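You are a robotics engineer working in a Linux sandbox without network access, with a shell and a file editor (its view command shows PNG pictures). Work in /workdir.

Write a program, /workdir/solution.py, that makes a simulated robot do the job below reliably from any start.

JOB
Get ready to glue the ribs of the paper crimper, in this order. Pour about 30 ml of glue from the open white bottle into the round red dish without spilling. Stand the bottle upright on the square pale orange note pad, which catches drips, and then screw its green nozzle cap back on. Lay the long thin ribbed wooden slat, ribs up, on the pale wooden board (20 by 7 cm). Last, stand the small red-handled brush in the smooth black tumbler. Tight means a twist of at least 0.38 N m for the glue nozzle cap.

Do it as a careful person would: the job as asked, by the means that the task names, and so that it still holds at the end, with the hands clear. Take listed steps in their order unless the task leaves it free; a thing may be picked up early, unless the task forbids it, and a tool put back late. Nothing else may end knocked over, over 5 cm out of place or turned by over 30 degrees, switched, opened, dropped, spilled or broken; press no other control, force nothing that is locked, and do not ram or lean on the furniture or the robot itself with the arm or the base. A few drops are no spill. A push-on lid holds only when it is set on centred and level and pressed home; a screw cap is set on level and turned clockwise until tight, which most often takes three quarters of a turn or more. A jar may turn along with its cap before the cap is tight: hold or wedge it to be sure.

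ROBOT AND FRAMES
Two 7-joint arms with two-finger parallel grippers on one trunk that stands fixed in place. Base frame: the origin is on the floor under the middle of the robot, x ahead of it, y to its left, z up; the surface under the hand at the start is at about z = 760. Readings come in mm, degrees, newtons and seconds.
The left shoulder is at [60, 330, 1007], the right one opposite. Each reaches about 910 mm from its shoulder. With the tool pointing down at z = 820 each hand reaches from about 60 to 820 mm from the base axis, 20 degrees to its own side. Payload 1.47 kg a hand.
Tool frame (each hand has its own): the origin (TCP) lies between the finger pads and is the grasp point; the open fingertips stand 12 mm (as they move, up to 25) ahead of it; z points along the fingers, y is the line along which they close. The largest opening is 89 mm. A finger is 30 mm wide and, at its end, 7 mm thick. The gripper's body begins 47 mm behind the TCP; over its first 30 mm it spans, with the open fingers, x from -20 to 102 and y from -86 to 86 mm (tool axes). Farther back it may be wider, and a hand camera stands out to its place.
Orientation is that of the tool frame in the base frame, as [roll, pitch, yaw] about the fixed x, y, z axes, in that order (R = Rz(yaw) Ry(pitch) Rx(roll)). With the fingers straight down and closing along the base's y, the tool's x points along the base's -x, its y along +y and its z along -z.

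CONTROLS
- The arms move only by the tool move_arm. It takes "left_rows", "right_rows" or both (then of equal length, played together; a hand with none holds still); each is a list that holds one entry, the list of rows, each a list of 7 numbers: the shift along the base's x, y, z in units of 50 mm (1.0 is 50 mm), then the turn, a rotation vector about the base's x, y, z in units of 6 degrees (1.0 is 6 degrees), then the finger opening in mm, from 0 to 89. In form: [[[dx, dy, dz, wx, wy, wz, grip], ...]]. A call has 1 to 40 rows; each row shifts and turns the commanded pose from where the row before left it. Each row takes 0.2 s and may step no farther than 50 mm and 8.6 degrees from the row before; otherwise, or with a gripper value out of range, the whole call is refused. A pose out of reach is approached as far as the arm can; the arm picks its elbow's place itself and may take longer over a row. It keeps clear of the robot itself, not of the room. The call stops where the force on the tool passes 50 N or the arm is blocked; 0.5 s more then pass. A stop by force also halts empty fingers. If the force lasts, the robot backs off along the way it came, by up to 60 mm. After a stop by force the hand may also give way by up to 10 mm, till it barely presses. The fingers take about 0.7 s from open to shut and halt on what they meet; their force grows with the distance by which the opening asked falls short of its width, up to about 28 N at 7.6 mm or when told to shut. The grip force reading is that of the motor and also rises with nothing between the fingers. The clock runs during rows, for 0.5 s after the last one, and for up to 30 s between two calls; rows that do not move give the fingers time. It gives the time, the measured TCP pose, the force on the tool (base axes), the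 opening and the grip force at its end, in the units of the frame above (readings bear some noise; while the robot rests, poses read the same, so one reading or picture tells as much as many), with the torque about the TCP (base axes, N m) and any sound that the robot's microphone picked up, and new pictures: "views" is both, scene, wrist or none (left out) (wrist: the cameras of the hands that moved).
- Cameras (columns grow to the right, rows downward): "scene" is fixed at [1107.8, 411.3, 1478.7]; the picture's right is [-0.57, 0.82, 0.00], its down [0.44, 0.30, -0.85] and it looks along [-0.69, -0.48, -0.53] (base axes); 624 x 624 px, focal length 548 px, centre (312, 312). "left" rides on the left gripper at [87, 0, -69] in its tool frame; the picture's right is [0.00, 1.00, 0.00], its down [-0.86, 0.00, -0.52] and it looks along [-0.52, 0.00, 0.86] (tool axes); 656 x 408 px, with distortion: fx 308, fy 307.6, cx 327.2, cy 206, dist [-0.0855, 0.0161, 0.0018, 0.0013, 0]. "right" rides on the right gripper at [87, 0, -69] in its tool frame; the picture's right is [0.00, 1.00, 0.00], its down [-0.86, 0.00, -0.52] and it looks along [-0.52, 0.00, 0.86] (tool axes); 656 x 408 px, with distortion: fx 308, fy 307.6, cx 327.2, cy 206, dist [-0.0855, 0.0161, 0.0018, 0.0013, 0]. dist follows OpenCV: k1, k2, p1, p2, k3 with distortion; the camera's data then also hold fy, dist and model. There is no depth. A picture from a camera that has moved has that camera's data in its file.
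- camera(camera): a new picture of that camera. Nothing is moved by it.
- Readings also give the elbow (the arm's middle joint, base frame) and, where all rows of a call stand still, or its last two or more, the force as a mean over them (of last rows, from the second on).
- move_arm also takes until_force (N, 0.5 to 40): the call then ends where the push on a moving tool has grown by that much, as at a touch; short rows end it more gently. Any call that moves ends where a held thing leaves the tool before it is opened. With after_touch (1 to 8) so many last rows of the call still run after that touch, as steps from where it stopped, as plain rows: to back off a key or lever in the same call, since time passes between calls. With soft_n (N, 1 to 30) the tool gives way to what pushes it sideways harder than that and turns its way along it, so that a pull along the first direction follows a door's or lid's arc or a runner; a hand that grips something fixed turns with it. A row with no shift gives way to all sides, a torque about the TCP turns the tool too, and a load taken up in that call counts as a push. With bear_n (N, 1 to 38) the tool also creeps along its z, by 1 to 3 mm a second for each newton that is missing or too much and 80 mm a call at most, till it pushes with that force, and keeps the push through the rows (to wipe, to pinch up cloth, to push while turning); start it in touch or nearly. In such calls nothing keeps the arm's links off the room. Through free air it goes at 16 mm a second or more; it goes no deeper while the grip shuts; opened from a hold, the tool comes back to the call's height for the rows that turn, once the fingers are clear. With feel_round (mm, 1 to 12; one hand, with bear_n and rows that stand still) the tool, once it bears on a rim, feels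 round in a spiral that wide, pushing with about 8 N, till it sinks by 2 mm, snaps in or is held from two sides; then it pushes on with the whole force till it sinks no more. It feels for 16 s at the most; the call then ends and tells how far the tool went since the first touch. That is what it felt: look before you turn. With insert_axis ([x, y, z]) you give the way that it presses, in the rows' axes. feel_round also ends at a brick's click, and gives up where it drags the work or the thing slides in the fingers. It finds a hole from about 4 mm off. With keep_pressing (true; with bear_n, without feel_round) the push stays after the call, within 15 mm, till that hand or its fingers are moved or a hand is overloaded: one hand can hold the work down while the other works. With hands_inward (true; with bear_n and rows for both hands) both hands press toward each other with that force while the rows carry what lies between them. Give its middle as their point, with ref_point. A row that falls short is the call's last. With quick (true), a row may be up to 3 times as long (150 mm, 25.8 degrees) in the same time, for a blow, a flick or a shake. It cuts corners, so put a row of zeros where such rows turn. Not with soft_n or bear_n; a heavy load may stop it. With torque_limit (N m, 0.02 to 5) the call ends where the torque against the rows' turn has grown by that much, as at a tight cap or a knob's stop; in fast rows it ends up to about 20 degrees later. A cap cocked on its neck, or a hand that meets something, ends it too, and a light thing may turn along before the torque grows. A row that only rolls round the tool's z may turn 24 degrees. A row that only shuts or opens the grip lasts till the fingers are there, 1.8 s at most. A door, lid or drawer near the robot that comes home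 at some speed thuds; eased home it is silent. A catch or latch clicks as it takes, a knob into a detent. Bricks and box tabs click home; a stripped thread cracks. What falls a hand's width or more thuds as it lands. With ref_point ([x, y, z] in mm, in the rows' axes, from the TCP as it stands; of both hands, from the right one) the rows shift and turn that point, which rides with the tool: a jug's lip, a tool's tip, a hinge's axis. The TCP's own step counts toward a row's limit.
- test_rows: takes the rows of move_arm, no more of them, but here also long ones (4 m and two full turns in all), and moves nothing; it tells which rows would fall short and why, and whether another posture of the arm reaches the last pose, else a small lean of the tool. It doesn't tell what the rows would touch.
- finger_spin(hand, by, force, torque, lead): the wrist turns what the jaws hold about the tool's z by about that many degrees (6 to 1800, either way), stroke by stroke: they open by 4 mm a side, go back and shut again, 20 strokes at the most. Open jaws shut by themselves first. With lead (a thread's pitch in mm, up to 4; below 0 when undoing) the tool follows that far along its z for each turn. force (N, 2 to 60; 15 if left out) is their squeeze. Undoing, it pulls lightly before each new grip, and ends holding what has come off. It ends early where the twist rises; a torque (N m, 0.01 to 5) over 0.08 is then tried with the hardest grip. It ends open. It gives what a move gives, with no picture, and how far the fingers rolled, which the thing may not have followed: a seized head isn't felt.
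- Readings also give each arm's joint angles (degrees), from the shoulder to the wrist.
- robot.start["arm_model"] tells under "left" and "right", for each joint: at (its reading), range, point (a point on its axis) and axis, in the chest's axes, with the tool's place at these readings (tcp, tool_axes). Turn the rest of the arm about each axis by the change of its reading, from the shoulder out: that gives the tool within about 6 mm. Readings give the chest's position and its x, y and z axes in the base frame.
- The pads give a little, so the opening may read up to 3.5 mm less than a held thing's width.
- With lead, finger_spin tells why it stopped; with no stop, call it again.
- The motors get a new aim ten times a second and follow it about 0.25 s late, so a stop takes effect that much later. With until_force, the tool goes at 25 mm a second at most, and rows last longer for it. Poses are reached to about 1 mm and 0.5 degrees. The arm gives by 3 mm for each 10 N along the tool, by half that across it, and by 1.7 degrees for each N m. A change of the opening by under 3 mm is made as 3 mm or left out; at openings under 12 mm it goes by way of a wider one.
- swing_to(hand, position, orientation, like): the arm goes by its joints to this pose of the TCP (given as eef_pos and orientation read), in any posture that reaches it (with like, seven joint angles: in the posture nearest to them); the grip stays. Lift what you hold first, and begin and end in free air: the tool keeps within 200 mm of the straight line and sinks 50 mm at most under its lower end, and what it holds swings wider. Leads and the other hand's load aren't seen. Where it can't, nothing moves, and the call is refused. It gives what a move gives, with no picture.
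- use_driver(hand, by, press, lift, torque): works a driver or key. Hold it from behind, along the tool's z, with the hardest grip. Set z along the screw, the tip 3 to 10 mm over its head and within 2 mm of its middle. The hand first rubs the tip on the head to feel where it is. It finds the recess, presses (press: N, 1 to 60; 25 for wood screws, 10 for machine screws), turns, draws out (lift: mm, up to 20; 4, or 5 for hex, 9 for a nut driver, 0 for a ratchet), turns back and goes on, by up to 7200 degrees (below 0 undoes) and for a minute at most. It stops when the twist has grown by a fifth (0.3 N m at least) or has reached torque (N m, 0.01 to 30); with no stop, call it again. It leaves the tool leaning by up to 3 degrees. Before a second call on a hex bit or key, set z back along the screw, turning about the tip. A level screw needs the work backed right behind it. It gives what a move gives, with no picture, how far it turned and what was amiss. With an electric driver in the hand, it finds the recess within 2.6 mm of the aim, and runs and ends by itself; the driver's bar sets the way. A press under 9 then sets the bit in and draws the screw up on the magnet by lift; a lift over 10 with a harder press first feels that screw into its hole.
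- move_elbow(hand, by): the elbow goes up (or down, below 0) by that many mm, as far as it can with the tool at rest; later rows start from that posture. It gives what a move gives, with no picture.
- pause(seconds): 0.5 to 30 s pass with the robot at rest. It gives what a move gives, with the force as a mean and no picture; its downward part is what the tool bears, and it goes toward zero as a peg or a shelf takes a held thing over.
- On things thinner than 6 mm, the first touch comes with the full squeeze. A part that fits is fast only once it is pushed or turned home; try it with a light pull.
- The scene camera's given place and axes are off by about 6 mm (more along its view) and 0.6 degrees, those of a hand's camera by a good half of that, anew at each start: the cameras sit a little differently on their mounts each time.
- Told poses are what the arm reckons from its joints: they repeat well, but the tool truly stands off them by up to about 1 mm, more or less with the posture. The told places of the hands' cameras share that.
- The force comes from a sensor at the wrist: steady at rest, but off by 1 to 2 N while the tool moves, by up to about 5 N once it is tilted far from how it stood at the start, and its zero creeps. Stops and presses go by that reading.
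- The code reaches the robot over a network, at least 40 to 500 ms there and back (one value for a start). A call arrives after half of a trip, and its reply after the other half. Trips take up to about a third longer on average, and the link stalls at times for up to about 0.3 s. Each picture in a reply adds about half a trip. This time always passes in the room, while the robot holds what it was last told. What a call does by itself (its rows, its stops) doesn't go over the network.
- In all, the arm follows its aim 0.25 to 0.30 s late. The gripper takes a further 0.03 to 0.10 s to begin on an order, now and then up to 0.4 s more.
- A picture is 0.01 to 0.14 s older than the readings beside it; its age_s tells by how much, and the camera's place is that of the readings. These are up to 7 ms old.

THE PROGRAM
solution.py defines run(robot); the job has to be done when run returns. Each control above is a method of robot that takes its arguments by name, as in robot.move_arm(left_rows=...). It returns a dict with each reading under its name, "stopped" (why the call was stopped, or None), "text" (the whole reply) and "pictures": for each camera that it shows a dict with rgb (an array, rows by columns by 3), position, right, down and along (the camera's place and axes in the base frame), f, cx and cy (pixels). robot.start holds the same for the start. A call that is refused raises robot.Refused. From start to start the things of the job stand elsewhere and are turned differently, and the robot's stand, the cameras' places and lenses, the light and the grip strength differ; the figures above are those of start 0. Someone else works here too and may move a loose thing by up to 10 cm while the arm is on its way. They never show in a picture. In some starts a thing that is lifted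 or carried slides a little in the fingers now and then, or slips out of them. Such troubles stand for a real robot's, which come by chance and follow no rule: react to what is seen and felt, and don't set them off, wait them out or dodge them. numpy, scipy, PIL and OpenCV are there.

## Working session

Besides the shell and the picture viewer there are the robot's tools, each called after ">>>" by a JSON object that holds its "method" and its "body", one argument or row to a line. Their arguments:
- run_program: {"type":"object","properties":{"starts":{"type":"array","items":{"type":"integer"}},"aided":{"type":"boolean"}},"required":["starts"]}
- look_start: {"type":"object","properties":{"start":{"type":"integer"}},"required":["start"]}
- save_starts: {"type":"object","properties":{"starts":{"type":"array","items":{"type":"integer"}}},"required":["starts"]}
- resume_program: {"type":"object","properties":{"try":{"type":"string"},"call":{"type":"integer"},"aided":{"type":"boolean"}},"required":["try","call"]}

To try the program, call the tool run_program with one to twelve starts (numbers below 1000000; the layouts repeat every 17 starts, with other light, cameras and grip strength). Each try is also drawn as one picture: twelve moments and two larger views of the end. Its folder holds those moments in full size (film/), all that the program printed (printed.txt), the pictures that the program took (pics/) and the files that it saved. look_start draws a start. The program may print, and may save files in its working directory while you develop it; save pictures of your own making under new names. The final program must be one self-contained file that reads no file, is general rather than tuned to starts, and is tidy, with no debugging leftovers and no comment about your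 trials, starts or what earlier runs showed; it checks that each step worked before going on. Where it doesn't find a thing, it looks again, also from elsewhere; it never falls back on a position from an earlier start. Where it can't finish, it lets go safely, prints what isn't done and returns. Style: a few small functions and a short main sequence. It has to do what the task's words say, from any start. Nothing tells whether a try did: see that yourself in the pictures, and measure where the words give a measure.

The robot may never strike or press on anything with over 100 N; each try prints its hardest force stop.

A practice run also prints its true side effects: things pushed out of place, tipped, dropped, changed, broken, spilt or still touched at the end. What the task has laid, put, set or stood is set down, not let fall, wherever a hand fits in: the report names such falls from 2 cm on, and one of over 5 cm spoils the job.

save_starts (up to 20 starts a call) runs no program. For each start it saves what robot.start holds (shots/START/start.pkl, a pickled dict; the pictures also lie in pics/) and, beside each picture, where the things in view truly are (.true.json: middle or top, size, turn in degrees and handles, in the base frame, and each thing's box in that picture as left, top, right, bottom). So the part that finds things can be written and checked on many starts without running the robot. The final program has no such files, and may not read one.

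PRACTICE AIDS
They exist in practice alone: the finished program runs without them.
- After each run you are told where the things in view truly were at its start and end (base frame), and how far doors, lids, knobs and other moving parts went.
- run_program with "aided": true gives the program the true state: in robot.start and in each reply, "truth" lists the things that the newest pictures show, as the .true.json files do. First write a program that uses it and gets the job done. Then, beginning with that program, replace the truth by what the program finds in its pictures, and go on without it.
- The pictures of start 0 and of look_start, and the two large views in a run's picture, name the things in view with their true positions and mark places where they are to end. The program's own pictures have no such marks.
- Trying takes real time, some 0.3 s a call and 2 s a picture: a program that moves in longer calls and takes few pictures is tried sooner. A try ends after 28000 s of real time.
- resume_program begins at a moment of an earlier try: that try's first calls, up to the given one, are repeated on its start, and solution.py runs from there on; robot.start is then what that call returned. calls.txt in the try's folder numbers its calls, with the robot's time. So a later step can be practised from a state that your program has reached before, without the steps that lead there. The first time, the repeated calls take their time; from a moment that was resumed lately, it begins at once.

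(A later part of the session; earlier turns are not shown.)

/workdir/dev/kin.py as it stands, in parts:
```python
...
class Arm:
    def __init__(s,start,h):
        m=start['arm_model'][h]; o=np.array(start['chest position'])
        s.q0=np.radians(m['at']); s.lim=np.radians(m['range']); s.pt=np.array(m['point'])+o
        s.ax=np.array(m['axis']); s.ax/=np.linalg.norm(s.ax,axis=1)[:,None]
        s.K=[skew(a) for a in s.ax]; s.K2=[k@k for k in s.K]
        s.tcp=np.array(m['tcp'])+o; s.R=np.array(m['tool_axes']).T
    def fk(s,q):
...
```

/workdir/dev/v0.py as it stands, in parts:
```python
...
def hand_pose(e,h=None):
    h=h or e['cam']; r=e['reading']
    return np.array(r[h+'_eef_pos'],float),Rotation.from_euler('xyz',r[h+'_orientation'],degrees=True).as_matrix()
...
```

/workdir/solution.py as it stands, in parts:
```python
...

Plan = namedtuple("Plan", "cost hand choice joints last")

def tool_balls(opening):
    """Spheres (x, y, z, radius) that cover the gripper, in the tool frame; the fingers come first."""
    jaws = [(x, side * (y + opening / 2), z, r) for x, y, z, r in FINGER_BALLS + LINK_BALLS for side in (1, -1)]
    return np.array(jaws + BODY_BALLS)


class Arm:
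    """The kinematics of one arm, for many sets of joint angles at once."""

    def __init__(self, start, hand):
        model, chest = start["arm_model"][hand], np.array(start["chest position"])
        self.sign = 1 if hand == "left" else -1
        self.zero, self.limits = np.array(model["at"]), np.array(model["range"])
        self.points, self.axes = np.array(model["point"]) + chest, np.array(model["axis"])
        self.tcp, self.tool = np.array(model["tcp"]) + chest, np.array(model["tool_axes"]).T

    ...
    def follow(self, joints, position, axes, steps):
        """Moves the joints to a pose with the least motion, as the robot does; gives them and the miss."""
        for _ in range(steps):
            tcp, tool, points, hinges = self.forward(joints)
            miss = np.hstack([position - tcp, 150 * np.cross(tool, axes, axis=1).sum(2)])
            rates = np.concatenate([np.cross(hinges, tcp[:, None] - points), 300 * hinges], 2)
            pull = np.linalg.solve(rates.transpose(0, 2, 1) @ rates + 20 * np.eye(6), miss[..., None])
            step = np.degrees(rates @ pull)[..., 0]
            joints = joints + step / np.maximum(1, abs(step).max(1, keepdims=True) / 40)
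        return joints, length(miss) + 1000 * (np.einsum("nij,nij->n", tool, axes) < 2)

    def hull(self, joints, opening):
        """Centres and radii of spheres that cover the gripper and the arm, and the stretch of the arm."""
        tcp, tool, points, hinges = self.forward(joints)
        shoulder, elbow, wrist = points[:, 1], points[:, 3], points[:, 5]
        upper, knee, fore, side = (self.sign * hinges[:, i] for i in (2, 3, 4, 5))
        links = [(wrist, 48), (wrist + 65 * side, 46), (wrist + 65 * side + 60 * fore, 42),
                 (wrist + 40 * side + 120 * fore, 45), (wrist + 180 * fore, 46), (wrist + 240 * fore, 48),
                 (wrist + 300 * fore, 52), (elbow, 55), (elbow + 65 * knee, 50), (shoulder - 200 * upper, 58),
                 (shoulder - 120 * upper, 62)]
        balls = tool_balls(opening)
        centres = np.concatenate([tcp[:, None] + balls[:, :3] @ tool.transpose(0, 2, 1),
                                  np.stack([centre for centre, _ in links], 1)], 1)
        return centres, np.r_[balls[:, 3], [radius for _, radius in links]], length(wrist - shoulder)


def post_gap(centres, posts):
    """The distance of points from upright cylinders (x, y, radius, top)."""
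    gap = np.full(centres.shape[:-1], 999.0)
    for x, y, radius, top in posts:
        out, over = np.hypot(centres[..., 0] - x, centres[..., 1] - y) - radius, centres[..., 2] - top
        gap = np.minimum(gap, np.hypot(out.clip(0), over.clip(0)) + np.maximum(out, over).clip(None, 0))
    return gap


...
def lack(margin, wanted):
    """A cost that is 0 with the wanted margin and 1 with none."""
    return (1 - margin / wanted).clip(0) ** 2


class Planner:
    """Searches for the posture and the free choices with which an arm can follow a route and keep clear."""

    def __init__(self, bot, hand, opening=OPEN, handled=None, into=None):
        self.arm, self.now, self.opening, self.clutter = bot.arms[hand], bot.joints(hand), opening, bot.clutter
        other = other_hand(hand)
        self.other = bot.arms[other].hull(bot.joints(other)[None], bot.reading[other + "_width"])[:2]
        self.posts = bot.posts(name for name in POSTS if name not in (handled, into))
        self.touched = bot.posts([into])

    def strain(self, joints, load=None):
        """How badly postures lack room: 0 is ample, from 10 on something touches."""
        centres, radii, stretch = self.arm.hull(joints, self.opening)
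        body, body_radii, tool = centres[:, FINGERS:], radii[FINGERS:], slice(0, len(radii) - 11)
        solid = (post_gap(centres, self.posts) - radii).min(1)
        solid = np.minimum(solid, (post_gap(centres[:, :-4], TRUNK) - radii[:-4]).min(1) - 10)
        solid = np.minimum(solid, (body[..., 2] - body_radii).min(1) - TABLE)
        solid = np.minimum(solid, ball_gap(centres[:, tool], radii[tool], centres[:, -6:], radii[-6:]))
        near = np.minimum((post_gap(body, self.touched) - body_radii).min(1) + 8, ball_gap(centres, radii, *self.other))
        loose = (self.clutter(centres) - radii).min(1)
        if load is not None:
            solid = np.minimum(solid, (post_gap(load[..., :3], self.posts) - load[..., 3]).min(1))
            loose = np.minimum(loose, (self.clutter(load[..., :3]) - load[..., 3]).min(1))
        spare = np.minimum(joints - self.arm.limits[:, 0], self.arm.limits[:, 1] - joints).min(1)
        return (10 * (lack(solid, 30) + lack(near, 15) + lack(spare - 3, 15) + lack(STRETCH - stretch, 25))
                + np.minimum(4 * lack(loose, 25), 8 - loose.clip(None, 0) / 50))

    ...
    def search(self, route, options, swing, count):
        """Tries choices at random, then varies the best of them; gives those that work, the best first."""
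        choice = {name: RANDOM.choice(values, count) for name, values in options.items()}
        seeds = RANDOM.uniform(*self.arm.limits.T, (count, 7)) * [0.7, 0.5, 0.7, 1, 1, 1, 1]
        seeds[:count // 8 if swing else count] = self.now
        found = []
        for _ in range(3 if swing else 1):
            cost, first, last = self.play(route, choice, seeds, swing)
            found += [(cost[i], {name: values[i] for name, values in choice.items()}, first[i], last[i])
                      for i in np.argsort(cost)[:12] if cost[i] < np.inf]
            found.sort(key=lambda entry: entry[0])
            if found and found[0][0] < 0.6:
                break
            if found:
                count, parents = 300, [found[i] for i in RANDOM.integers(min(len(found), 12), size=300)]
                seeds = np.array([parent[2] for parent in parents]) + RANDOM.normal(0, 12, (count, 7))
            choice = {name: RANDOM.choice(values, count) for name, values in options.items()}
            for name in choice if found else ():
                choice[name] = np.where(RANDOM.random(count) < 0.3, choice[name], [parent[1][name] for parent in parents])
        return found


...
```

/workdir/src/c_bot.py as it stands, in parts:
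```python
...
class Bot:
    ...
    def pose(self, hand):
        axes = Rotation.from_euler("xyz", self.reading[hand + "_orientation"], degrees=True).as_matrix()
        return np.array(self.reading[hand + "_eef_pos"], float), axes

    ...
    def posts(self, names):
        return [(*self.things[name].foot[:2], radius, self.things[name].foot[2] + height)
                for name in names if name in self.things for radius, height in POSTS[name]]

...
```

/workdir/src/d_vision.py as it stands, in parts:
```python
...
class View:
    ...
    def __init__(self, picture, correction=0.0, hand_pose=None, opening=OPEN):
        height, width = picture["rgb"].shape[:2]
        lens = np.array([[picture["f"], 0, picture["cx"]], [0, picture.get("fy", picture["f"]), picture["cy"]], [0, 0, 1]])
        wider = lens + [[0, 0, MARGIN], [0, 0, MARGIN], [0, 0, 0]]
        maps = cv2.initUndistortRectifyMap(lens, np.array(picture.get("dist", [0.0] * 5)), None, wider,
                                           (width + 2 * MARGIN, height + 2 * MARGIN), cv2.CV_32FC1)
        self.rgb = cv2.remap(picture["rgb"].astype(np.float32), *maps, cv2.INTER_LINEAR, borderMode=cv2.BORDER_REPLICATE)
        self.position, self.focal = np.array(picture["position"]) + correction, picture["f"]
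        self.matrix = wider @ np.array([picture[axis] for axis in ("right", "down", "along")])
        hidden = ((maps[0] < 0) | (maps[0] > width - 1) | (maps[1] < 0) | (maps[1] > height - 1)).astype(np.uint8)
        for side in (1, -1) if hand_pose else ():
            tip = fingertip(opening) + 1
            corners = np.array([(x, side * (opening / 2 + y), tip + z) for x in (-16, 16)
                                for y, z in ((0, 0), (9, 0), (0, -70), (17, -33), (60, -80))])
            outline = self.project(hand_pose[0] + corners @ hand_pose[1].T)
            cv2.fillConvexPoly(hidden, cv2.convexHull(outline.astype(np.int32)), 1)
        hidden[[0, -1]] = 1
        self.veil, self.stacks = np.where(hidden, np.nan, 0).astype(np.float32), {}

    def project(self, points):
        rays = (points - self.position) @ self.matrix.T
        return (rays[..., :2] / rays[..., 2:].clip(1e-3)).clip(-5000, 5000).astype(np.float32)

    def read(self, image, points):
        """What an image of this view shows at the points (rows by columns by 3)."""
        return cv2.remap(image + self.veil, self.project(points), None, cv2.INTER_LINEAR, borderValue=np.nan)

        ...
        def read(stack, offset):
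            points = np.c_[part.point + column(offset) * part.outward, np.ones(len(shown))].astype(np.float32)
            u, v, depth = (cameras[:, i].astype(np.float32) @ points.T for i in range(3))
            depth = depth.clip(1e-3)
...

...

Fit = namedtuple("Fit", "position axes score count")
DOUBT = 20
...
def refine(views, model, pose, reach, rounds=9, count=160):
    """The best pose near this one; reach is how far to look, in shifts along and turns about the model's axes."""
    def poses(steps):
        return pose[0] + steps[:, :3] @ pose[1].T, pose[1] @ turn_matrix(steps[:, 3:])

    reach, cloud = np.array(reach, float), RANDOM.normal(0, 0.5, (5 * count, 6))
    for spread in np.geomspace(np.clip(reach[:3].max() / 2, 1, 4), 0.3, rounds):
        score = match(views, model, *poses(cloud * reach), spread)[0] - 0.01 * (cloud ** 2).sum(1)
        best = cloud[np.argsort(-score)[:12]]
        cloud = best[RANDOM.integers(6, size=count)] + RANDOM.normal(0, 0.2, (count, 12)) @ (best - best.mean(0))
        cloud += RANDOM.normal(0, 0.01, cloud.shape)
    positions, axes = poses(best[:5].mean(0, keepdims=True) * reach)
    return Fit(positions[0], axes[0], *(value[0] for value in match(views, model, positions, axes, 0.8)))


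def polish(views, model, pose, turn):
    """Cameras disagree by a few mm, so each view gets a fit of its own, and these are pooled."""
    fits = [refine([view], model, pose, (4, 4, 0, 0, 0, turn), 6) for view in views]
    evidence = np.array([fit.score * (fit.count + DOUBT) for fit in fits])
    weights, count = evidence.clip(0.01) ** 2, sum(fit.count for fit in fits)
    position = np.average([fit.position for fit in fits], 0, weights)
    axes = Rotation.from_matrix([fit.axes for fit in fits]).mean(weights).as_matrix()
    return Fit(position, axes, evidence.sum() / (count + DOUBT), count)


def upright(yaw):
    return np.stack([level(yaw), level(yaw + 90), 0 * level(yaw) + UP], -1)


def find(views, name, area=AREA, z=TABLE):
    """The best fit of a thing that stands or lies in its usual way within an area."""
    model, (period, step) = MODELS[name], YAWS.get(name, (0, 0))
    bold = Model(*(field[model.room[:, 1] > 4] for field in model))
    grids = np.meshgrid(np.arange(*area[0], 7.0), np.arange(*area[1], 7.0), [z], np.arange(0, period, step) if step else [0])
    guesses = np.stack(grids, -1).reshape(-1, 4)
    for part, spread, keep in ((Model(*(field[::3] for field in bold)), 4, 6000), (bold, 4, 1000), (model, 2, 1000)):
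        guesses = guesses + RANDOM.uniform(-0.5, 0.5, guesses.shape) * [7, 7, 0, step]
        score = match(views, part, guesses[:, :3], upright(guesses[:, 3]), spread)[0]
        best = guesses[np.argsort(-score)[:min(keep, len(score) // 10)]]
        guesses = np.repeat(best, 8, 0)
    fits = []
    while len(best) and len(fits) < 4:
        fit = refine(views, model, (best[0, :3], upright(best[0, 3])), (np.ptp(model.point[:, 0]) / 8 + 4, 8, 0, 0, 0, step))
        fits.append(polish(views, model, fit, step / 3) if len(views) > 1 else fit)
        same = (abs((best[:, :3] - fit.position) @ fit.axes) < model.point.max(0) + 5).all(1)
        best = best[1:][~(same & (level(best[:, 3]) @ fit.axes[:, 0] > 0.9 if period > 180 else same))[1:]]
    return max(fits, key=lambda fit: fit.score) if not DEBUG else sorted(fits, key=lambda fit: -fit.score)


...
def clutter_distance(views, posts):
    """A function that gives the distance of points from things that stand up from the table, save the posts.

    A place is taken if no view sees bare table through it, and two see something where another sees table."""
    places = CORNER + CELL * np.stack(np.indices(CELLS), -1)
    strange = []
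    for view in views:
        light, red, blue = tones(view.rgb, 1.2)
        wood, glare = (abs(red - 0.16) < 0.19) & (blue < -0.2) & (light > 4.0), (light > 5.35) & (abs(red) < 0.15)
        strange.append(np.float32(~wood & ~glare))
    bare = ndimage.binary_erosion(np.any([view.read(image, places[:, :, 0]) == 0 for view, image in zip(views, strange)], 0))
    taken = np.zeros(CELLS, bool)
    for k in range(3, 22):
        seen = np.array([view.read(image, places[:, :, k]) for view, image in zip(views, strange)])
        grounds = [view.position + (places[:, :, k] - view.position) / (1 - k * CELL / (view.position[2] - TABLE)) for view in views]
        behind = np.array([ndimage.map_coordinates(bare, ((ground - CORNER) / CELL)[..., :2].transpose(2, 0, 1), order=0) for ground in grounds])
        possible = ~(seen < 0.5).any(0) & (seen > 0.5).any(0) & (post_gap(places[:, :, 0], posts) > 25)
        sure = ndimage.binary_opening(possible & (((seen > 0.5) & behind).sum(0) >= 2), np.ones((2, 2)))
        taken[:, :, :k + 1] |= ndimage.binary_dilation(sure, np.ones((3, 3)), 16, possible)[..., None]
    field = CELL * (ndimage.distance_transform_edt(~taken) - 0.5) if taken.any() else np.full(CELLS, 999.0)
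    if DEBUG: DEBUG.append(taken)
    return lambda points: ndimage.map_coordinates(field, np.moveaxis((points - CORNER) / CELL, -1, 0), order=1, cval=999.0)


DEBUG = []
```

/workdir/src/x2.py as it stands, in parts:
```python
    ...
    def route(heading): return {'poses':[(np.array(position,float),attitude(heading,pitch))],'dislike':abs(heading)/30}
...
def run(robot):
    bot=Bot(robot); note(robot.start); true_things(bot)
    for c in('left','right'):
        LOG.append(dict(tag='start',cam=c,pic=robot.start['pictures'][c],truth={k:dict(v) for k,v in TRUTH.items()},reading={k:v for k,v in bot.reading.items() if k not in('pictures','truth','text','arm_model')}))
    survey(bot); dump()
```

View /workdir/my/m.png

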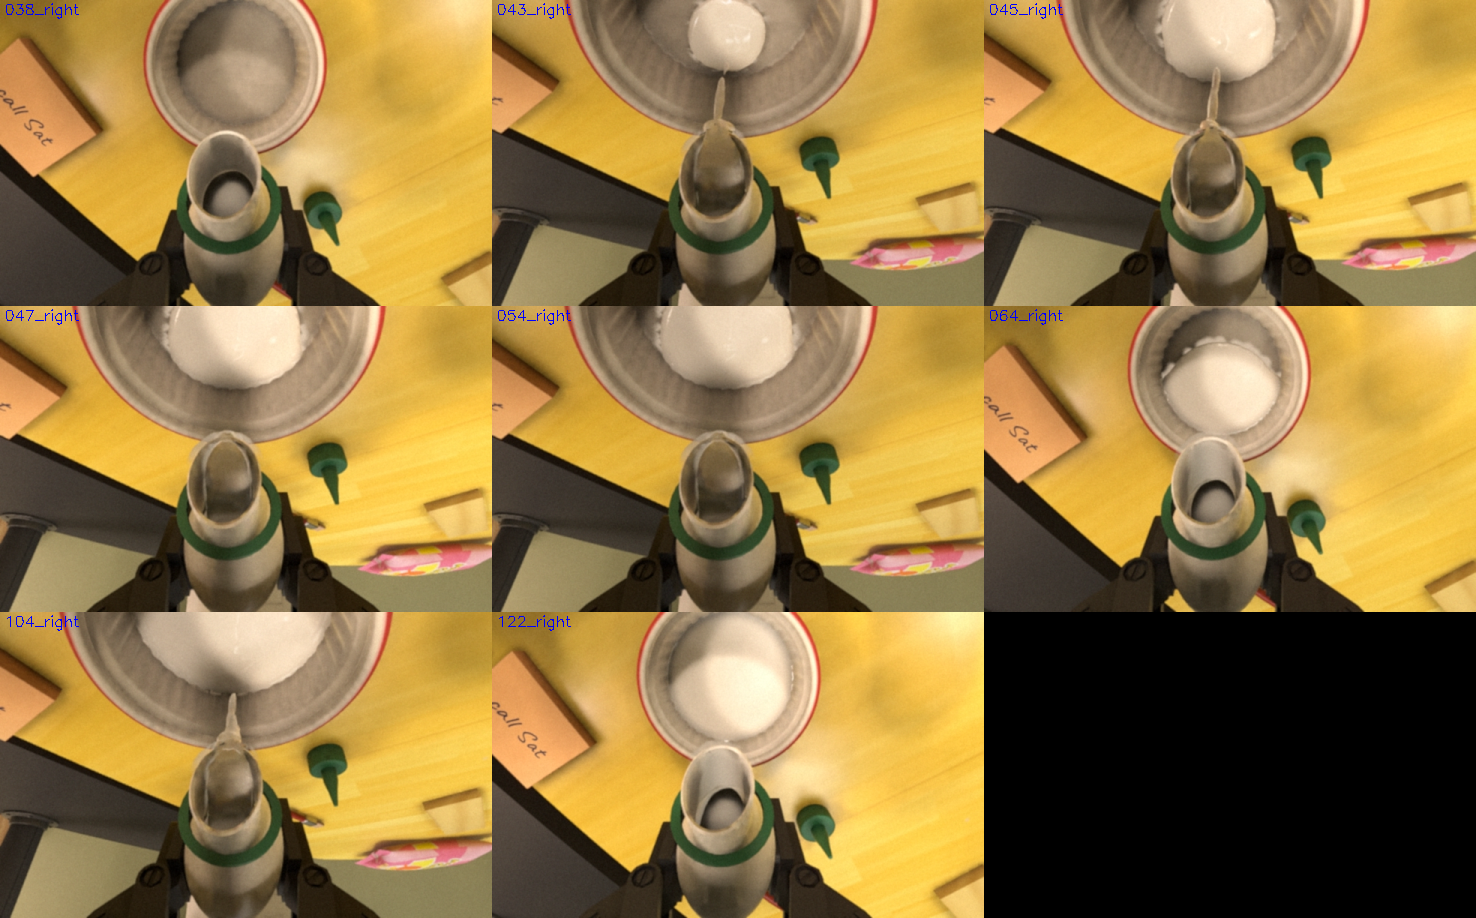

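View /workdir/my/m1.png

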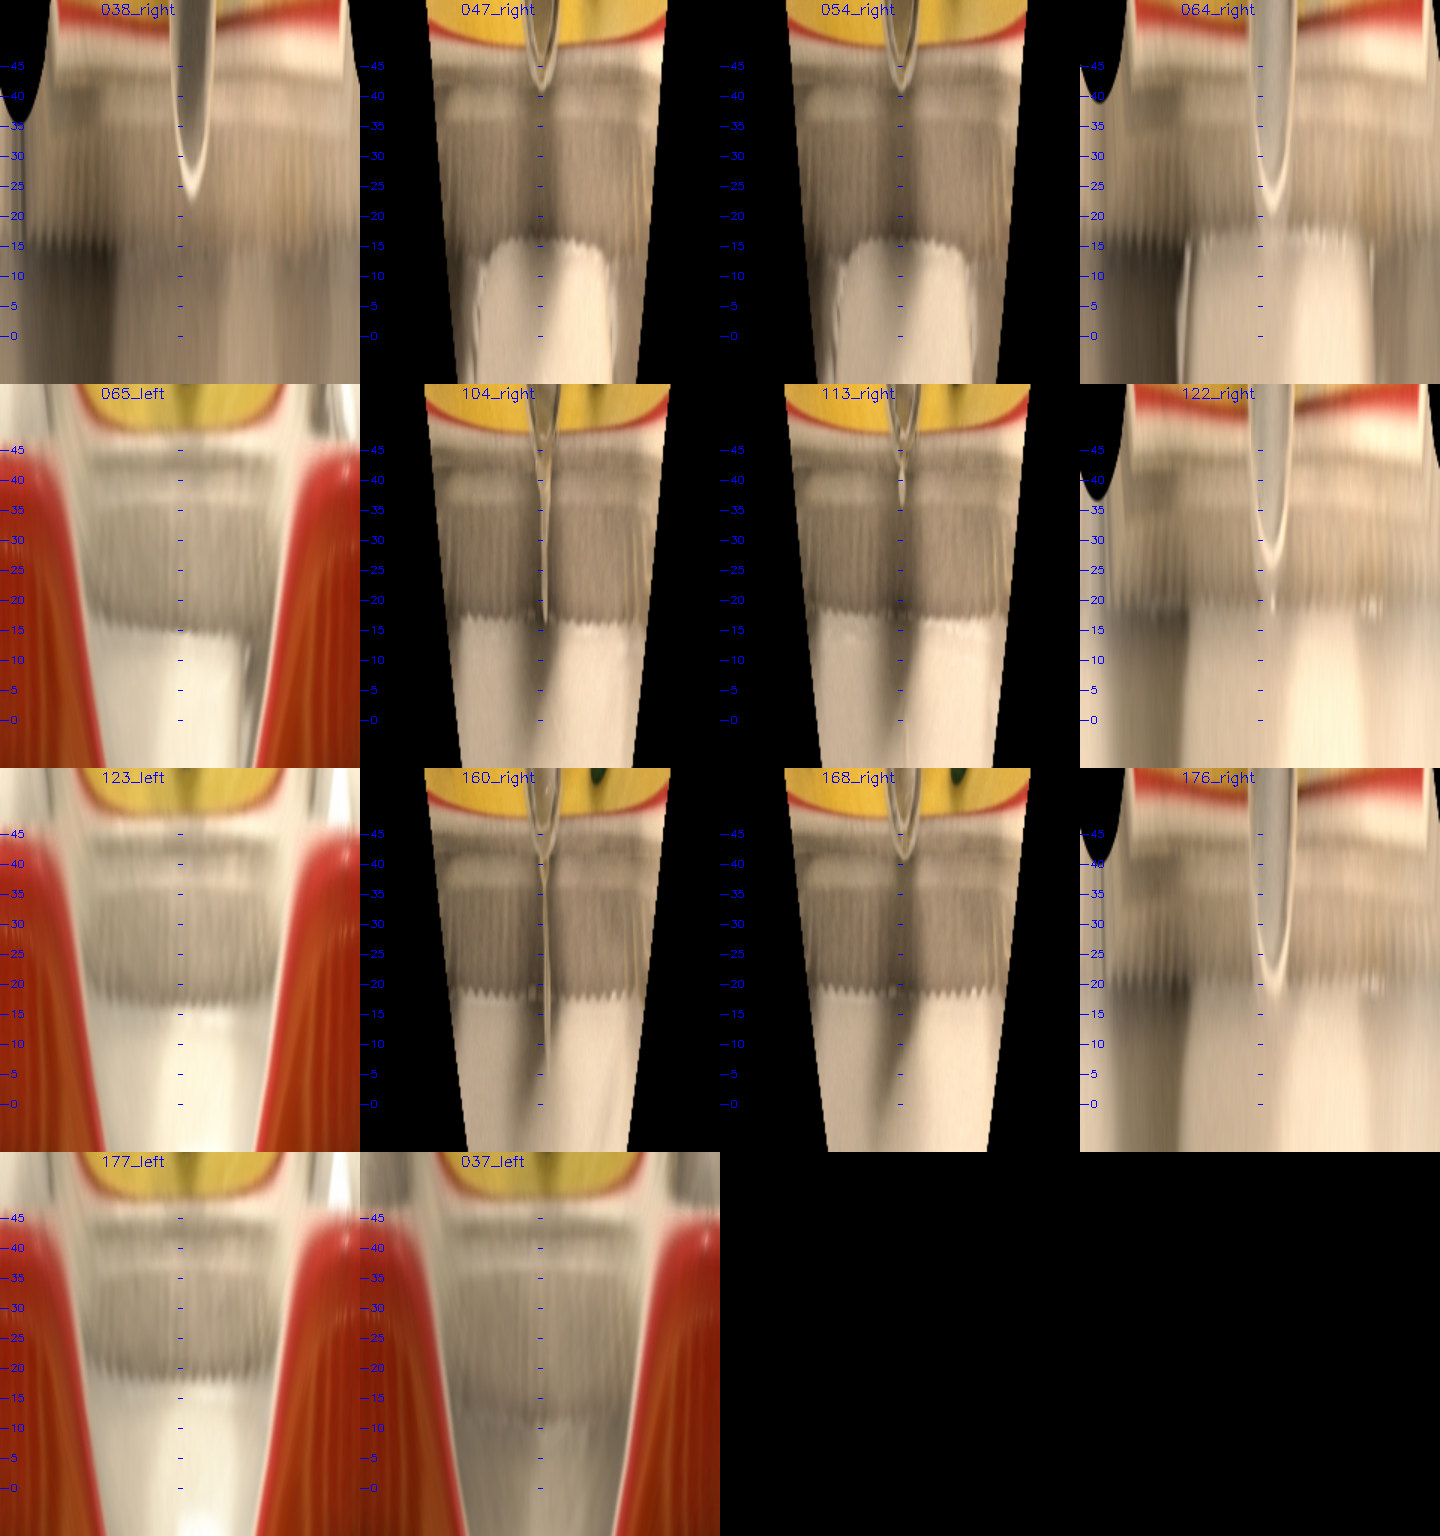

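```bash
cd /workdir && mkdir -p old && cp -r src old/src_v1 && cat > src/a_geometry.py <<'EOF'
"""Gets ready to glue the crimper's ribs: pours glue, caps the bottle, lays out the slat, stands up the brush.

Lengths are in mm and angles in degrees. A thing's frame has its origin under its middle, x along it and z up.
"""
from collections import namedtuple
from contextlib import suppress

import cv2
import numpy as np
from scipy import ndimage
from scipy.spatial.transform import Rotation

TABLE = 760.0
HOVER = TABLE + 250
HANDS = ("left", "right")
OPEN = 89.0
AHEAD, LEFT, UP = np.eye(3)
RANDOM = np.random.default_rng(0)


class Trouble(Exception):
    """A step did not go as planned and has to be begun again."""


def require(condition, complaint):
    if not condition:
        raise Trouble(complaint)


# ---------------------------------------------------------------- geometry

def column(value):
    return np.asarray(value, float)[..., None]


def length(vector):
    return np.linalg.norm(vector, axis=-1)


def level(heading):
    """The horizontal unit vector with this heading."""
    angle = np.radians(heading)
    return np.stack([np.cos(angle), np.sin(angle), 0 * angle], -1)


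def bearing(vector):
    return np.degrees(np.arctan2(vector[..., 1], vector[..., 0]))


def wrap(angle, period=360):
    return (angle + period / 2) % period - period / 2


def upright(yaw):
    return np.stack([level(yaw), level(yaw + 90), 0 * level(yaw) + UP], -1)


def attitude(heading, pitch):
    """Tool axes that point along heading, pitched down, and close horizontally; the camera is above or ahead."""
    ahead, angle = level(heading), column(np.radians(pitch))
    z = np.cos(angle) * ahead - np.sin(angle) * UP
    x = np.sin(angle) * ahead + np.cos(angle) * UP
    return np.stack([x, np.cross(z, x), z], -1)


def turned(axes, vector):
    return np.einsum("...ij,...j->...i", axes, vector)


def turn_between(first, second):
    return Rotation.from_matrix(second @ np.swapaxes(first, -1, -2)).as_rotvec(degrees=True)


def turn_matrix(vector):
    return Rotation.from_rotvec(vector, degrees=True).as_matrix()


class Pose(namedtuple("Pose", "position axes")):
    """A place and the axes there, or many of them at once. outer @ inner takes a pose out of the frame of outer."""

    def __matmul__(self, inner):
        return Pose(self.position + turned(self.axes, inner.position), self.axes @ inner.axes)

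    def inverse(self):
        axes = np.swapaxes(self.axes, -1, -2)
        return Pose(-turned(axes, self.position), axes)

    def place(self, points):
        return self.position[..., None, :] + points @ np.swapaxes(self.axes, -1, -2)

    def raised(self, height):
        return Pose(self.position + column(height) * UP, self.axes)

    def at(self, z):
        return self.raised(z - self.position[..., 2])

    def back(self, distance):
        return Pose(self.position - distance * self.axes[..., 2], self.axes)

    def facing(self, yaw):
        return Pose(self.position, upright(yaw))

    @property
    def yaw(self):
        return bearing(self.axes[..., 1]) - 90

EOF
cat > src/b_planner.py <<'EOF'

# ---------------------------------------------------------------- arm model and planning

FINGER_BALLS = [(0, 4, 8, 14), (0, 6, -16, 15)]
LINK_BALLS = [(0, 22, -45, 15), (0, 26, -70, 16)]
BODY_BALLS = [(0, 27, -68, 24), (0, -27, -68, 24), (0, 18, -105, 35), (0, -18, -105, 35), (0, 0, -145, 48),
              (-38, 0, -90, 20), (-38, 0, -108, 20), (93, 0, -79, 21), (72, 0, -112, 16), (55, 0, -140, 16),
              (0, 0, -190, 43), (0, 0, -228, 42), (0, 0, -265, 42)]
FINGERS = 2 * len(FINGER_BALLS)
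LOAD_BALLS = {"bottle": np.array([(0, 0, 26, 29), (0, 0, 66, 29), (0, 0, 111, 16)]), "cap": np.array([(0, 0, 15, 16)]),
              "slat": np.linspace((-135, 0, 2, 11), (135, 0, 2, 11), 10), "brush": np.linspace((-78, 0, 5, 10), (72, 0, 5, 10), 6)}
POSTS = {"bottle": [(29, 90), (15, 158)], "cap": [(15, 46)], "dish": [(45, 46)], "tumbler": [(37, 125)]}
TRUNK = [(-50, 0, 50, 2000), (60, 330, 70, 1000), (60, -330, 70, 1000)]
STRETCH = 647

Route = namedtuple("Route", "take carry leave grasp dislike", defaults=([], [], None, 0))
Route.__doc__ = "Tool poses before, with and after a load, the tool's pose in the load's frame, and an extra cost."
Plan = namedtuple("Plan", "cost hand choice joints")


def other_hand(hand):
    return HANDS[hand == "left"]


def tool_balls(opening):
    """Spheres (x, y, z, radius) that cover the gripper, in the tool frame; the fingers come first."""
    jaws = [(x, side * (y + opening / 2), z, r) for x, y, z, r in FINGER_BALLS + LINK_BALLS for side in (1, -1)]
    return np.array(jaws + BODY_BALLS)


class Arm:
    """The kinematics of one arm, for many sets of joint angles at once."""

    def __init__(self, start, hand):
        model, chest = start["arm_model"][hand], np.array(start["chest position"])
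        self.sign = 1 if hand == "left" else -1
        self.zero, self.limits = np.array(model["at"]), np.array(model["range"])
        self.points, self.axes = np.array(model["point"]) + chest, np.array(model["axis"])
        self.tcp, self.tool = np.array(model["tcp"]) + chest, np.array(model["tool_axes"]).T

    def forward(self, joints):
        """The tool's pose, and a point and the direction of each joint's axis."""
        turn, shift, points, axes = np.tile(np.eye(3), (len(joints), 1, 1)), 0, [], []
        for angle, point, axis in zip((joints - self.zero).T, self.points, self.axes):
            points.append(turn @ point + shift)
            axes.append(turn @ axis)
            turn = turn @ turn_matrix(column(angle) * axis / length(axis))
            shift = points[-1] - turn @ point
        return Pose(turn @ self.tcp + shift, turn @ self.tool), np.stack(points, 1), np.stack(axes, 1)

    def follow(self, joints, goal, steps):
        """Moves the joints to a pose with the least motion, as the robot does; gives them and the miss."""
        for _ in range(steps):
            tool, points, hinges = self.forward(joints)
            miss = np.hstack([goal.position - tool.position, 150 * np.cross(tool.axes, goal.axes, axis=1).sum(2)])
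            rates = np.concatenate([np.cross(hinges, tool.position[:, None] - points), 300 * hinges], 2)
            pull = np.linalg.solve(rates.transpose(0, 2, 1) @ rates + 20 * np.eye(6), miss[..., None])
            step = np.degrees(rates @ pull)[..., 0]
            joints = joints + step / np.maximum(1, abs(step).max(1, keepdims=True) / 40)
        return joints, length(miss) + 1000 * (np.einsum("nij,nij->n", tool.axes, goal.axes) < 2)

    def hull(self, joints, opening):
        """Centres and radii of spheres that cover the gripper and the arm, and the stretch of the arm."""
        tool, points, hinges = self.forward(joints)
        shoulder, elbow, wrist = points[:, 1], points[:, 3], points[:, 5]
        upper, knee, fore, side = (self.sign * hinges[:, i] for i in (2, 3, 4, 5))
        links = [(wrist, 48), (wrist + 65 * side, 46), (wrist + 65 * side + 60 * fore, 42),
                 (wrist + 40 * side + 120 * fore, 45), (wrist + 180 * fore, 46), (wrist + 240 * fore, 48),
                 (wrist + 300 * fore, 52), (elbow, 55), (elbow + 65 * knee, 50), (shoulder - 200 * upper, 58),
                 (shoulder - 120 * upper, 62)]
        balls = tool_balls(opening)
        centres = np.concatenate([tool.place(balls[:, :3]), np.stack([centre for centre, _ in links], 1)], 1)
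        return centres, np.r_[balls[:, 3], [radius for _, radius in links]], length(wrist - shoulder)


def post_gap(centres, posts):
    """The distance of points from upright cylinders (x, y, radius, top)."""
    gap = np.full(centres.shape[:-1], 999.0)
    for x, y, radius, top in posts:
        out, over = np.hypot(centres[..., 0] - x, centres[..., 1] - y) - radius, centres[..., 2] - top
        gap = np.minimum(gap, np.hypot(out.clip(0), over.clip(0)) + np.maximum(out, over).clip(None, 0))
    return gap


def ball_gap(centres, radii, others, other_radii):
    squares = (centres ** 2).sum(-1)[..., None] + (others ** 2).sum(-1)[..., None, :]
    apart = np.sqrt((squares - 2 * centres @ np.swapaxes(others, -1, -2)).clip(0))
    return (apart - radii[:, None] - other_radii).min((-1, -2))


def lack(margin, wanted):
    """A cost that is 0 with the wanted margin and 1 with none."""
    return (1 - margin / wanted).clip(0) ** 2


class Planner:
    """Searches for the posture and the free choices with which an arm can follow a route and keep clear."""

    def __init__(self, bot, hand, opening=OPEN, handled=None, into=None, room=40):
        self.arm, self.now, self.opening, self.clutter = bot.arms[hand], bot.joints(hand), opening, bot.clutter
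        self.other, self.room, self.load = bot.hull(other_hand(hand)), room, LOAD_BALLS.get(handled)
        self.posts = bot.posts(name for name in POSTS if name not in (handled, into))
        self.touched = bot.posts([into])

    def strain(self, joints, load=None):
        """How badly postures lack room: 0 is ample, from 10 on something touches."""
        centres, radii, stretch = self.arm.hull(joints, self.opening)
        body, body_radii, tool = centres[:, FINGERS:], radii[FINGERS:], slice(0, len(radii) - 11)
        solid = (post_gap(centres, self.posts) - radii).min(1)
        solid = np.minimum(solid, (post_gap(centres[:, :-4], TRUNK) - radii[:-4]).min(1) - 10)
        solid = np.minimum(solid, (body[..., 2] - body_radii).min(1) - TABLE)
        solid = np.minimum(solid, ball_gap(centres[:, tool], radii[tool], centres[:, -6:], radii[-6:]))
        loose = (self.clutter(centres) - radii).min(1)
        if load is not None:
            solid = np.minimum(solid, (post_gap(load, self.posts) - self.load[:, 3]).min(1))
            loose = np.minimum(loose, (self.clutter(load) - self.load[:, 3]).min(1))
        near = (post_gap(body, self.touched) - body_radii).min(1) + 8
        spare = np.minimum(joints - self.arm.limits[:, 0], self.arm.limits[:, 1] - joints).min(1)
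        hard = (lack(solid, 30) + lack(near, 15) + lack(ball_gap(centres, radii, *self.other), self.room)
                + lack(spare - 3, 15) + lack(STRETCH - stretch, 25))
        return 10 * hard + np.minimum(4 * lack(loose, 25), 8 - loose.clip(None, 0) / 50)

    def swing(self, joints, goal):
        """The cost of swinging to a pose in the postures nearest to these, and the joints there."""
        joints, miss = self.arm.follow(joints, goal, 22)
        joints = wrap(joints - self.arm.limits.mean(1)) + self.arm.limits.mean(1)
        cost = np.where(miss < 1, self.strain(joints), 99)
        for share in np.linspace(0.15, 0.85, 6):
            alive = cost < 10
            between = self.now + share * (joints[alive] - self.now)
            cost[alive] = np.maximum(cost[alive], self.strain(between).clip(0, 20) / 4)
        return cost, joints

    def play(self, route, joints, swing):
        """The cost of each variant of a route, and the joints at its beginning."""
        def spread(pose):
            return Pose(np.broadcast_to(pose.position, (len(joints), 3)), np.broadcast_to(pose.axes, (len(joints), 3, 3)))

        poses = [spread(pose) for pose in route.take + route.carry + route.leave]
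        cost, first = self.swing(joints, poses[0]) if swing else (np.zeros(len(joints)), joints)
        joints, here = first.copy(), self.arm.forward(first)[0]
        for leg, goal in enumerate(poses):
            shift, turn = goal.position - here.position, turn_between(here.axes, goal.axes)
            steps = 0 if swing and not leg else int(max(length(shift).max() / 70, length(turn).max() / 15)) + 1
            for share in np.linspace(0, 1, steps + 1)[1:]:
                i = np.flatnonzero(cost < 10)
                if not len(i):
                    break
                tool = Pose(here.position + share * shift, turn_matrix(share * turn) @ here.axes)
                after, miss = self.arm.follow(joints[i], Pose(tool.position[i], tool.axes[i]), 3)
                loaded = 0 <= leg - len(route.take) < len(route.carry)
                load = (tool @ route.grasp.inverse()).place(self.load[:, :3])[i] if loaded else None
                haste = abs(after - joints[i]).max(1) / (8 + (length(shift[i]) / 5 + length(turn[i])) / steps)
                cost[i] = np.maximum(cost[i], self.strain(after, load) + (miss / 2) ** 2 + 3 * (haste - 1).clip(0) ** 2)
                joints[i] = after
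            here = goal
        return np.where(cost < 10, cost + abs(first - self.now).sum(1) / 1000 + route.dislike, np.inf), first

    def search(self, route, options, swing, count):
        """Tries choices at random, then varies the best of them; gives those that work, the best first."""
        choice = {name: RANDOM.choice(values, count) for name, values in options.items()}
        seeds = RANDOM.uniform(*self.arm.limits.T, (count, 7)) * [0.7, 0.5, 0.7, 1, 1, 1, 1]
        seeds[:count // 8 if swing else count] = self.now
        found = []
        for _ in range(3 if swing else 1):
            cost, first = self.play(route(**choice), seeds, swing)
            found += [(cost[i], {name: values[i] for name, values in choice.items()}, first[i])
                      for i in np.argsort(cost)[:12] if cost[i] < np.inf]
            found.sort(key=lambda entry: entry[0])
            if found and found[0][0] < 0.6:
                break
            if found:
                count, parents = 300, [found[i] for i in RANDOM.integers(min(len(found), 12), size=300)]
                seeds = np.array([parent[2] for parent in parents]) + RANDOM.normal(0, 12, (count, 7))
            choice = {name: RANDOM.choice(values, count) for name, values in options.items()}
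            for name in choice if found else ():
                choice[name] = np.where(RANDOM.random(count) < 0.3, choice[name], [parent[1][name] for parent in parents])
        return found

EOF
python - <<'EOF'
import re
s=open('/workdir/src/d_vision.py').read()
s=s.replace('''def upright(yaw):
    return np.stack([level(yaw), level(yaw + 90), 0 * level(yaw) + UP], -1)


''','')
s=s.replace("outline = self.project(hand_pose[0] + corners @ hand_pose[1].T)","outline = self.project(hand_pose.place(corners))")
s=s.replace('Fit = namedtuple("Fit", "position axes score count")','Fit = namedtuple("Fit", "pose score count")')
s=s.replace('''    def poses(steps):
        return pose[0] + steps[:, :3] @ pose[1].T, pose[1] @ turn_matrix(steps[:, 3:])
''','''    def poses(steps):
        return pose @ Pose(steps[:, :3], turn_matrix(steps[:, 3:]))
''')
s=s.replace("return Fit(positions[0], axes[0], *(value[0]","return Fit(Pose(positions[0], axes[0]), *(value[0]")
s=s.replace('''    position = np.average([fit.position for fit in fits], 0, weights)
    axes = Rotation.from_matrix([fit.axes for fit in fits]).mean(weights).as_matrix()
    return Fit(position, axes, evidence''','''    position = np.average([fit.pose.position for fit in fits], 0, weights)
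    axes = Rotation.from_matrix([fit.pose.axes for fit in fits]).mean(weights).as_matrix()
    return Fit(Pose(position, axes), evidence''')
s=s.replace("fit = refine(views, model, (best[0, :3], upright(best[0, 3])),","fit = refine(views, model, Pose(best[0, :3], upright(best[0, 3])),")
s=s.replace("polish(views, model, fit, step / 3)","polish(views, model, fit.pose, step / 3)")
s=s.replace("same = (abs((best[:, :3] - fit.position) @ fit.axes)","same = (abs((best[:, :3] - fit.pose.position) @ fit.pose.axes)")
s=s.replace("@ fit.axes[:, 0] > 0.9","@ fit.pose.axes[:, 0] > 0.9")
s=s.replace(" if not DEBUG else sorted(fits, key=lambda fit: -fit.score)","")
s=s.replace("    if DEBUG: DEBUG.append(taken)\n","").replace("\n\nDEBUG = []","")
open('/workdir/src/d_vision.py','w').write(s)
EOF
grep -n "DEBUG" src/d_vision.py; tail -5 src/d_vision.py; ls runs/006_start22/; cat runs/006_start22/printed.txt | cut -c1-260 | head -60
```

```text
        sure = ndimage.binary_opening(possible & (((seen > 0.5) & behind).sum(0) >= 2), np.ones((2, 2)))
        taken[:, :, :k + 1] |= ndimage.binary_dilation(sure, np.ones((3, 3)), 16, possible)[..., None]
    field = CELL * (ndimage.distance_transform_edt(~taken) - 0.5) if taken.any() else np.full(CELLS, 999.0)
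    return lambda points: ndimage.map_coordinates(field, np.moveaxis((points - CORNER) / CELL, -1, 0), order=1, cval=999.0)

calls.txt
film
film.png
log.pkl
pics
printed.txt
solution.py
cap grip right t 28.7 [410.3, -49.3, 786.5] [180.0, -0.1, 50.0] F [0.0, -0.1, 0.3] T [0.01, 0.0, 0.01] w 29.6 27.8 q [52.6, 14.3, -13.6, 133.2, 6.1, 32.9, -15.7] None []
{'name': 'glue nozzle cap', 'centre': [409.0, -51.0, 1006.0], 'size': [30.0, 30.0, 46.0], 'yaw': 90.0, 'tilt': 0, 'foot_top_z': [983.0, 1029.0]}
Plan(cost=np.float64(1.8282054830398586), hand='left', choice={'side': np.int64(0), 'skew': np.int64(0), 'pitch': np.int64(18)}, joints=array([ 82.82877617,  54.95460274, -40.53150179,  58.02826402,
       -18.69485222, 130.9320315 , 126.38213812]), last=array([ 85.79255638,  56.03947753, -37.36374915,  92.10244895,
       -10.69076662,  99.84608154, 141.37736771]))
hold left t 42.5 [370.8, 94.2, 812.3] [-179.8, -72.0, 92.6] F [0.0, -0.2, -0.6] T [0.09, 0.01, 0.01] w 40.0 27.8 q [85.2, 55.4, -36.4, 92.3, -11.4, 99.8, 141.9] None []
{'name': 'white glue bottle', 'centre': [370.0, 104.0, 823.0], 'size': [58.0, 40.0, 126.0], 'yaw': 94.0, 'tilt': 0, 'foot_top_z': [760.0, 886.0]}
Plan(cost=np.float64(1.570027556138944), hand='right', choice={'side': np.int64(0)}, joints=array([  7.11026971,  17.46051668,  54.90384657,  95.9466641 ,
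       -14.77657855,  74.31133346, -28.19655403]), last=array([ 14.78668746,  19.29805372,  44.43621671, 106.02706222,
       -15.3695025 ,  60.83074927,  17.18863023]))
over right t 48.3 [370.3, 104.1, 921.7] [-179.9, -0.1, 93.0] F [0.4, 0.0, 0.4] T [0.01, 0.07, 0.0] w 29.6 27.3 q [8.1, 22.1, 52.4, 105.9, -19.6, 61.6, -25.0] None []
{'name': 'glue nozzle cap', 'centre': [370.0, 103.0, 918.0], 'size': [30.0, 30.0, 46.0], 'yaw': 135.0, 'tilt': 0, 'foot_top_z': [895.0, 941.0]} {'name': 'white glue bottle', 'centre': [370.0, 104.0, 823.0], 'size': [58.0, 40.0, 126.0], 'yaw': 94.0, 'tilt': 0, 
start right t 51.3 [368.8, 104.9, 922.5] [179.8, -0.2, 137.8] F [0.3, 0.3, 0.1] T [-0.04, 0.05, 0.0] w 29.6 27.9 q [1.5, 26.2, 61.3, 105.6, -25.5, 63.3, -65.7] None []
touch right t 54.6 [369.5, 104.3, 903.2] [179.8, -0.2, 137.8] F [0.5, -0.5, 0.8] T [0.0, 0.01, 0.0] w 29.6 28.1 q [2.4, 27.5, 59.8, 107.2, -27.0, 60.8, -64.8] stopped in row 13 (right hand): the force on the tool changed by as much as was asked; the commanded 
touch left t 54.6 [370.5, 94.2, 812.2] [-179.9, -72.0, 92.7] F [0.1, 0.3, 0.0] T [0.01, 0.03, 0.04] w 40.0 28.3 q [85.2, 55.4, -36.4, 92.3, -11.4, 99.9, 142.0] stopped in row 13 (right hand): the force on the tool changed by as much as was asked; the commanded
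{'name': 'glue nozzle cap', 'centre': [370.0, 104.0, 900.0], 'size': [30.0, 30.0, 46.0], 'yaw': -180.0, 'tilt': 0, 'foot_top_z': [876.0, 923.0]} {'name': 'white glue bottle', 'centre': [370.0, 104.0, 823.0], 'size': [58.0, 40.0, 126.0], 'yaw': 94.0, 'tilt': 0,
stroke0 right t 58.5 [370.2, 104.8, 902.2] [179.9, 0.0, 48.0] F [1.2, -1.5, 4.9] T [0.08, -0.13, 0.02] w 29.6 27.9 q [16.6, 20.7, 42.4, 107.5, -16.4, 58.0, 17.9] None []
{'name': 'glue nozzle cap', 'centre': [370.0, 104.0, 899.0], 'size': [30.0, 30.0, 46.0], 'yaw': 90.0, 'tilt': 0, 'foot_top_z': [875.0, 922.0]} {'name': 'white glue bottle', 'centre': [370.0, 104.0, 823.0], 'size': [58.0, 40.0, 126.0], 'yaw': 94.0, 'tilt': 0, '
back right t 63.2 [369.5, 105.0, 899.8] [179.9, 0.3, 138.3] F [-0.1, 0.1, 0.3] T [0.0, -0.01, 0.0] w 38.3 0.1 q [4.0, 27.1, 58.1, 107.2, -26.7, 60.4, -65.4] None []
regrip right t 64.4 [368.8, 104.6, 899.3] [179.9, 0.2, 138.2] F [0.5, 0.0, 0.3] T [0.02, 0.03, 0.01] w 29.3 27.6 q [4.0, 27.1, 58.0, 107.3, -26.7, 60.4, -65.3] None []
stroke1 right t 68.2 [370.1, 105.0, 898.3] [-180.0, -0.1, 47.9] F [0.5, -0.6, 4.2] T [-0.13, 0.06, 0.03] w 29.3 28.2 q [17.7, 20.6, 40.9, 107.9, -16.0, 57.2, 17.6] None []
{'name': 'glue nozzle cap', 'centre': [369.0, 104.0, 898.0], 'size': [30.0, 30.0, 46.0], 'yaw': 0.0, 'tilt': 0, 'foot_top_z': [874.0, 921.0]} {'name': 'white glue bottle', 'centre': [370.0, 104.0, 823.0], 'size': [58.0, 40.0, 126.0], 'yaw': 94.0, 'tilt': 0, 'f
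back right t 72.8 [369.3, 104.5, 895.0] [179.9, 0.1, 138.2] F [-0.2, 0.0, -0.3] T [0.0, -0.02, 0.01] w 38.3 0.0 q [6.1, 26.0, 55.2, 107.8, -24.9, 59.1, -66.5] None []
regrip right t 74.0 [368.8, 104.5, 894.2] [-179.7, 0.4, 138.2] F [0.7, 0.4, 0.0] T [0.03, 0.01, 0.02] w 29.3 28.0 q [6.6, 26.4, 54.9, 107.3, -25.2, 59.7, -66.3] None []
stroke2 right t 77.8 [369.7, 104.9, 893.2] [-179.9, -0.3, 58.0] F [0.5, 0.4, 0.1] T [0.03, 0.0, -0.18] w 29.3 28.0 q [18.3, 20.6, 40.1, 108.6, -15.7, 56.0, 7.3] stopped in row 15 (right hand): the torque grew by the amount asked; the commanded pose is now the 
{'name': 'glue nozzle cap', 'centre': [369.0, 104.0, 897.0], 'size': [30.0, 30.0, 46.0], 'yaw': -80.0, 'tilt': 0, 'foot_top_z': [874.0, 920.0]} {'name': 'white glue bottle', 'centre': [370.0, 104.0, 823.0], 'size': [58.0, 40.0, 126.0], 'yaw': 93.0, 'tilt': 0, 
{'name': 'glue nozzle cap', 'centre': [370.0, 104.0, 897.0], 'size': [30.0, 30.0, 46.0], 'yaw': -80.0, 'tilt': 0, 'foot_top_z': [874.0, 920.0]} {'name': 'white glue bottle', 'centre': [370.0, 104.0, 823.0], 'size': [58.0, 40.0, 126.0], 'yaw': 93.0, 'tilt': 0, 
Plan(cost=np.float64(6.74148735235185), hand='left', choice={'side': np.int64(0), 'along': np.int64(30), 'lean': np.int64(12), 'end': np.int64(0), 'slide': np.int64(0), 'high': np.int64(170)}, joints=array([ -3.8186132 ,  51.63780005,  47.43377918,  45.3935403
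       -24.74176953,  87.70669936, 117.97023138]), last=array([  3.04203031,  38.18414547,  55.07098593,  74.57320486,
       -22.88061034,  73.19258845, 139.25192802]))
near left t 100.2 [700.5, 68.1, 790.6] [-179.9, 11.5, 90.2] F [0.0, 0.5, -0.3] T [-0.09, -0.01, 0.0] w 36.0 0.0 q [-3.7, 60.3, 38.8, 67.1, -26.1, 58.1, 120.9] None ['taken']
touch left t 102.1 [701.0, 67.5, 786.4] [180.0, 11.5, 90.2] F [0.1, 0.6, 0.3] T [-0.08, 0.03, 0.0] w 36.0 0.2 q [-3.5, 60.7, 38.4, 67.0, -26.0, 57.7, 120.9] stopped in row 6 (left hand): the force on the tool changed by as much as was asked; the commanded pose
backed left t 103.0 [701.1, 67.9, 787.4] [180.0, 11.6, 90.2] F [0.1, 0.6, 0.1] T [-0.07, 0.02, 0.0] w 36.0 0.0 q [-3.5, 60.6, 38.5, 67.0, -26.0, 57.8, 120.8] None []
grip left t 104.2 [701.1, 67.9, 787.3] [180.0, 11.6, 90.2] F [0.2, 0.6, 0.2] T [-0.08, 0.03, 0.01] w 19.7 27.5 q [-3.5, 60.6, 38.5, 67.0, -26.0, 57.7, 120.8] None []
lift left t 106.4 [700.6, 68.3, 930.2] [179.9, 12.1, 90.2] F [-0.1, 0.4, -0.1] T [-0.05, 0.0, -0.01] w 19.7 28.2 q [-1.8, 51.5, 39.7, 57.6, -19.9, 73.8, 119.2] None []
{'name': 'three-rib crimper slat', 'centre': [702.0, 38.0, 907.0], 'size': [292.0, 20.0, 5.0], 'yaw': 90.0, 'tilt': 1, 'foot_top_z': [903.0, 910.0]}
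{'name': 'three-rib crimper slat', 'centre': [527.0, -140.0, 905.0], 'size': [292.0, 20.0, 5.0], 'yaw': 85.0, 'tilt': 1, 'foot_top_z': [901.0, 909.0]}
down left t 112.6 [528.9, -110.9, 799.1] [179.9, 12.1, 85.0] F [-0.1, 0.1, 0.2] T [0.0, -0.01, 0.0] w 19.7 27.6 q [8.8, 48.5, 40.8, 90.2, -27.3, 45.6, 140.6] stopped in row 5 (left hand): the force on the tool changed by as much as was asked; the commanded pos
787.3
{'name': 'three-rib crimper slat', 'centre': [526.0, -141.0, 774.0], 'size': [292.0, 20.0, 5.0], 'yaw': 85.0, 'tilt': 0, 'foot_top_z': [772.0, 777.0]} {'name': 'scrap board', 'centre': [527.0, -140.0, 766.0], 'size': [200.0, 60.0, 12.0], 'yaw': 85.0, 'tilt': 0
Plan(cost=np.float64(0.2382830137158879), hand='left', choice={'side': np.int64(180), 'lean': np.int64(10), 'heading': np.int64(30)}, joints=array([ 15.16571905,  22.61617672,  49.33038153,  90.99191852,
        -9.99155993,  67.60949657, -47.41814967]), last=array([ 45.78421263,  38.55158349,  19.79196978,  85.05293597,
       -91.06708439,  92.40989776, -57.81328481]))
touch left t 128.7 [356.8, -188.2, 793.9] [179.9, -10.3, -112.3] F [0.4, 0.5, 0.4] T [-0.11, 0.03, 0.0] w 35.7 0.2 q [24.9, 40.0, 37.7, 102.7, -22.6, 40.3, -40.9] stopped in row 3 (left hand): the force on the tool changed by as much as was asked; the commande
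grip left t 131.5 [355.0, -188.6, 796.2] [179.9, -10.2, -111.8] F [0.5, 0.4, 0.0] T [-0.06, 0.08, -0.01] w 0.0 23.4 q [25.0, 39.6, 37.7, 102.9, -22.4, 40.3, -40.4] None []
{'name': 'glue brush', 'centre': [374.0, -252.0, 765.0], 'size': [165.0, 16.0, 10.0], 'yaw': 100.0, 'tilt': 0, 'foot_top_z': [760.0, 770.0]}
{'name': 'glue brush', 'centre': [374.0, -252.0, 765.0], 'size': [165.0, 16.0, 10.0], 'yaw': 100.0, 'tilt': 0, 'foot_top_z': [760.0, 770.0]}
down left t 143.3 [617.0, -56.5, 899.7] [179.3, 79.9, -150.6] F [0.4, -0.7, 0.2] T [-0.03, 0.03, 0.09] w 0.0 22.6 q [44.4, 48.9, 14.5, 84.1, -94.4, 86.2, -49.0] None []
{'name': 'glue brush', 'centre': [374.0, -252.0, 765.0], 'size': [165.0, 16.0, 10.0], 'yaw': 100.0, 'tilt': 0, 'foot_top_z': [760.0, 770.0]}
{'name': 'glue brush', 'centre': [374.0, -252.0, 765.0], 'size': [165.0, 16.0, 10.0], 'yaw': 100.0, 'tilt': 0, 'foot_top_z': [760.0, 770.0]} {'name': 'black tumbler', 'centre': [631.0, -50.0, 823.0], 'size': [74.0, 72.0, 125.0], 'yaw': -77.0, 'tilt': 0, 'foot_
```

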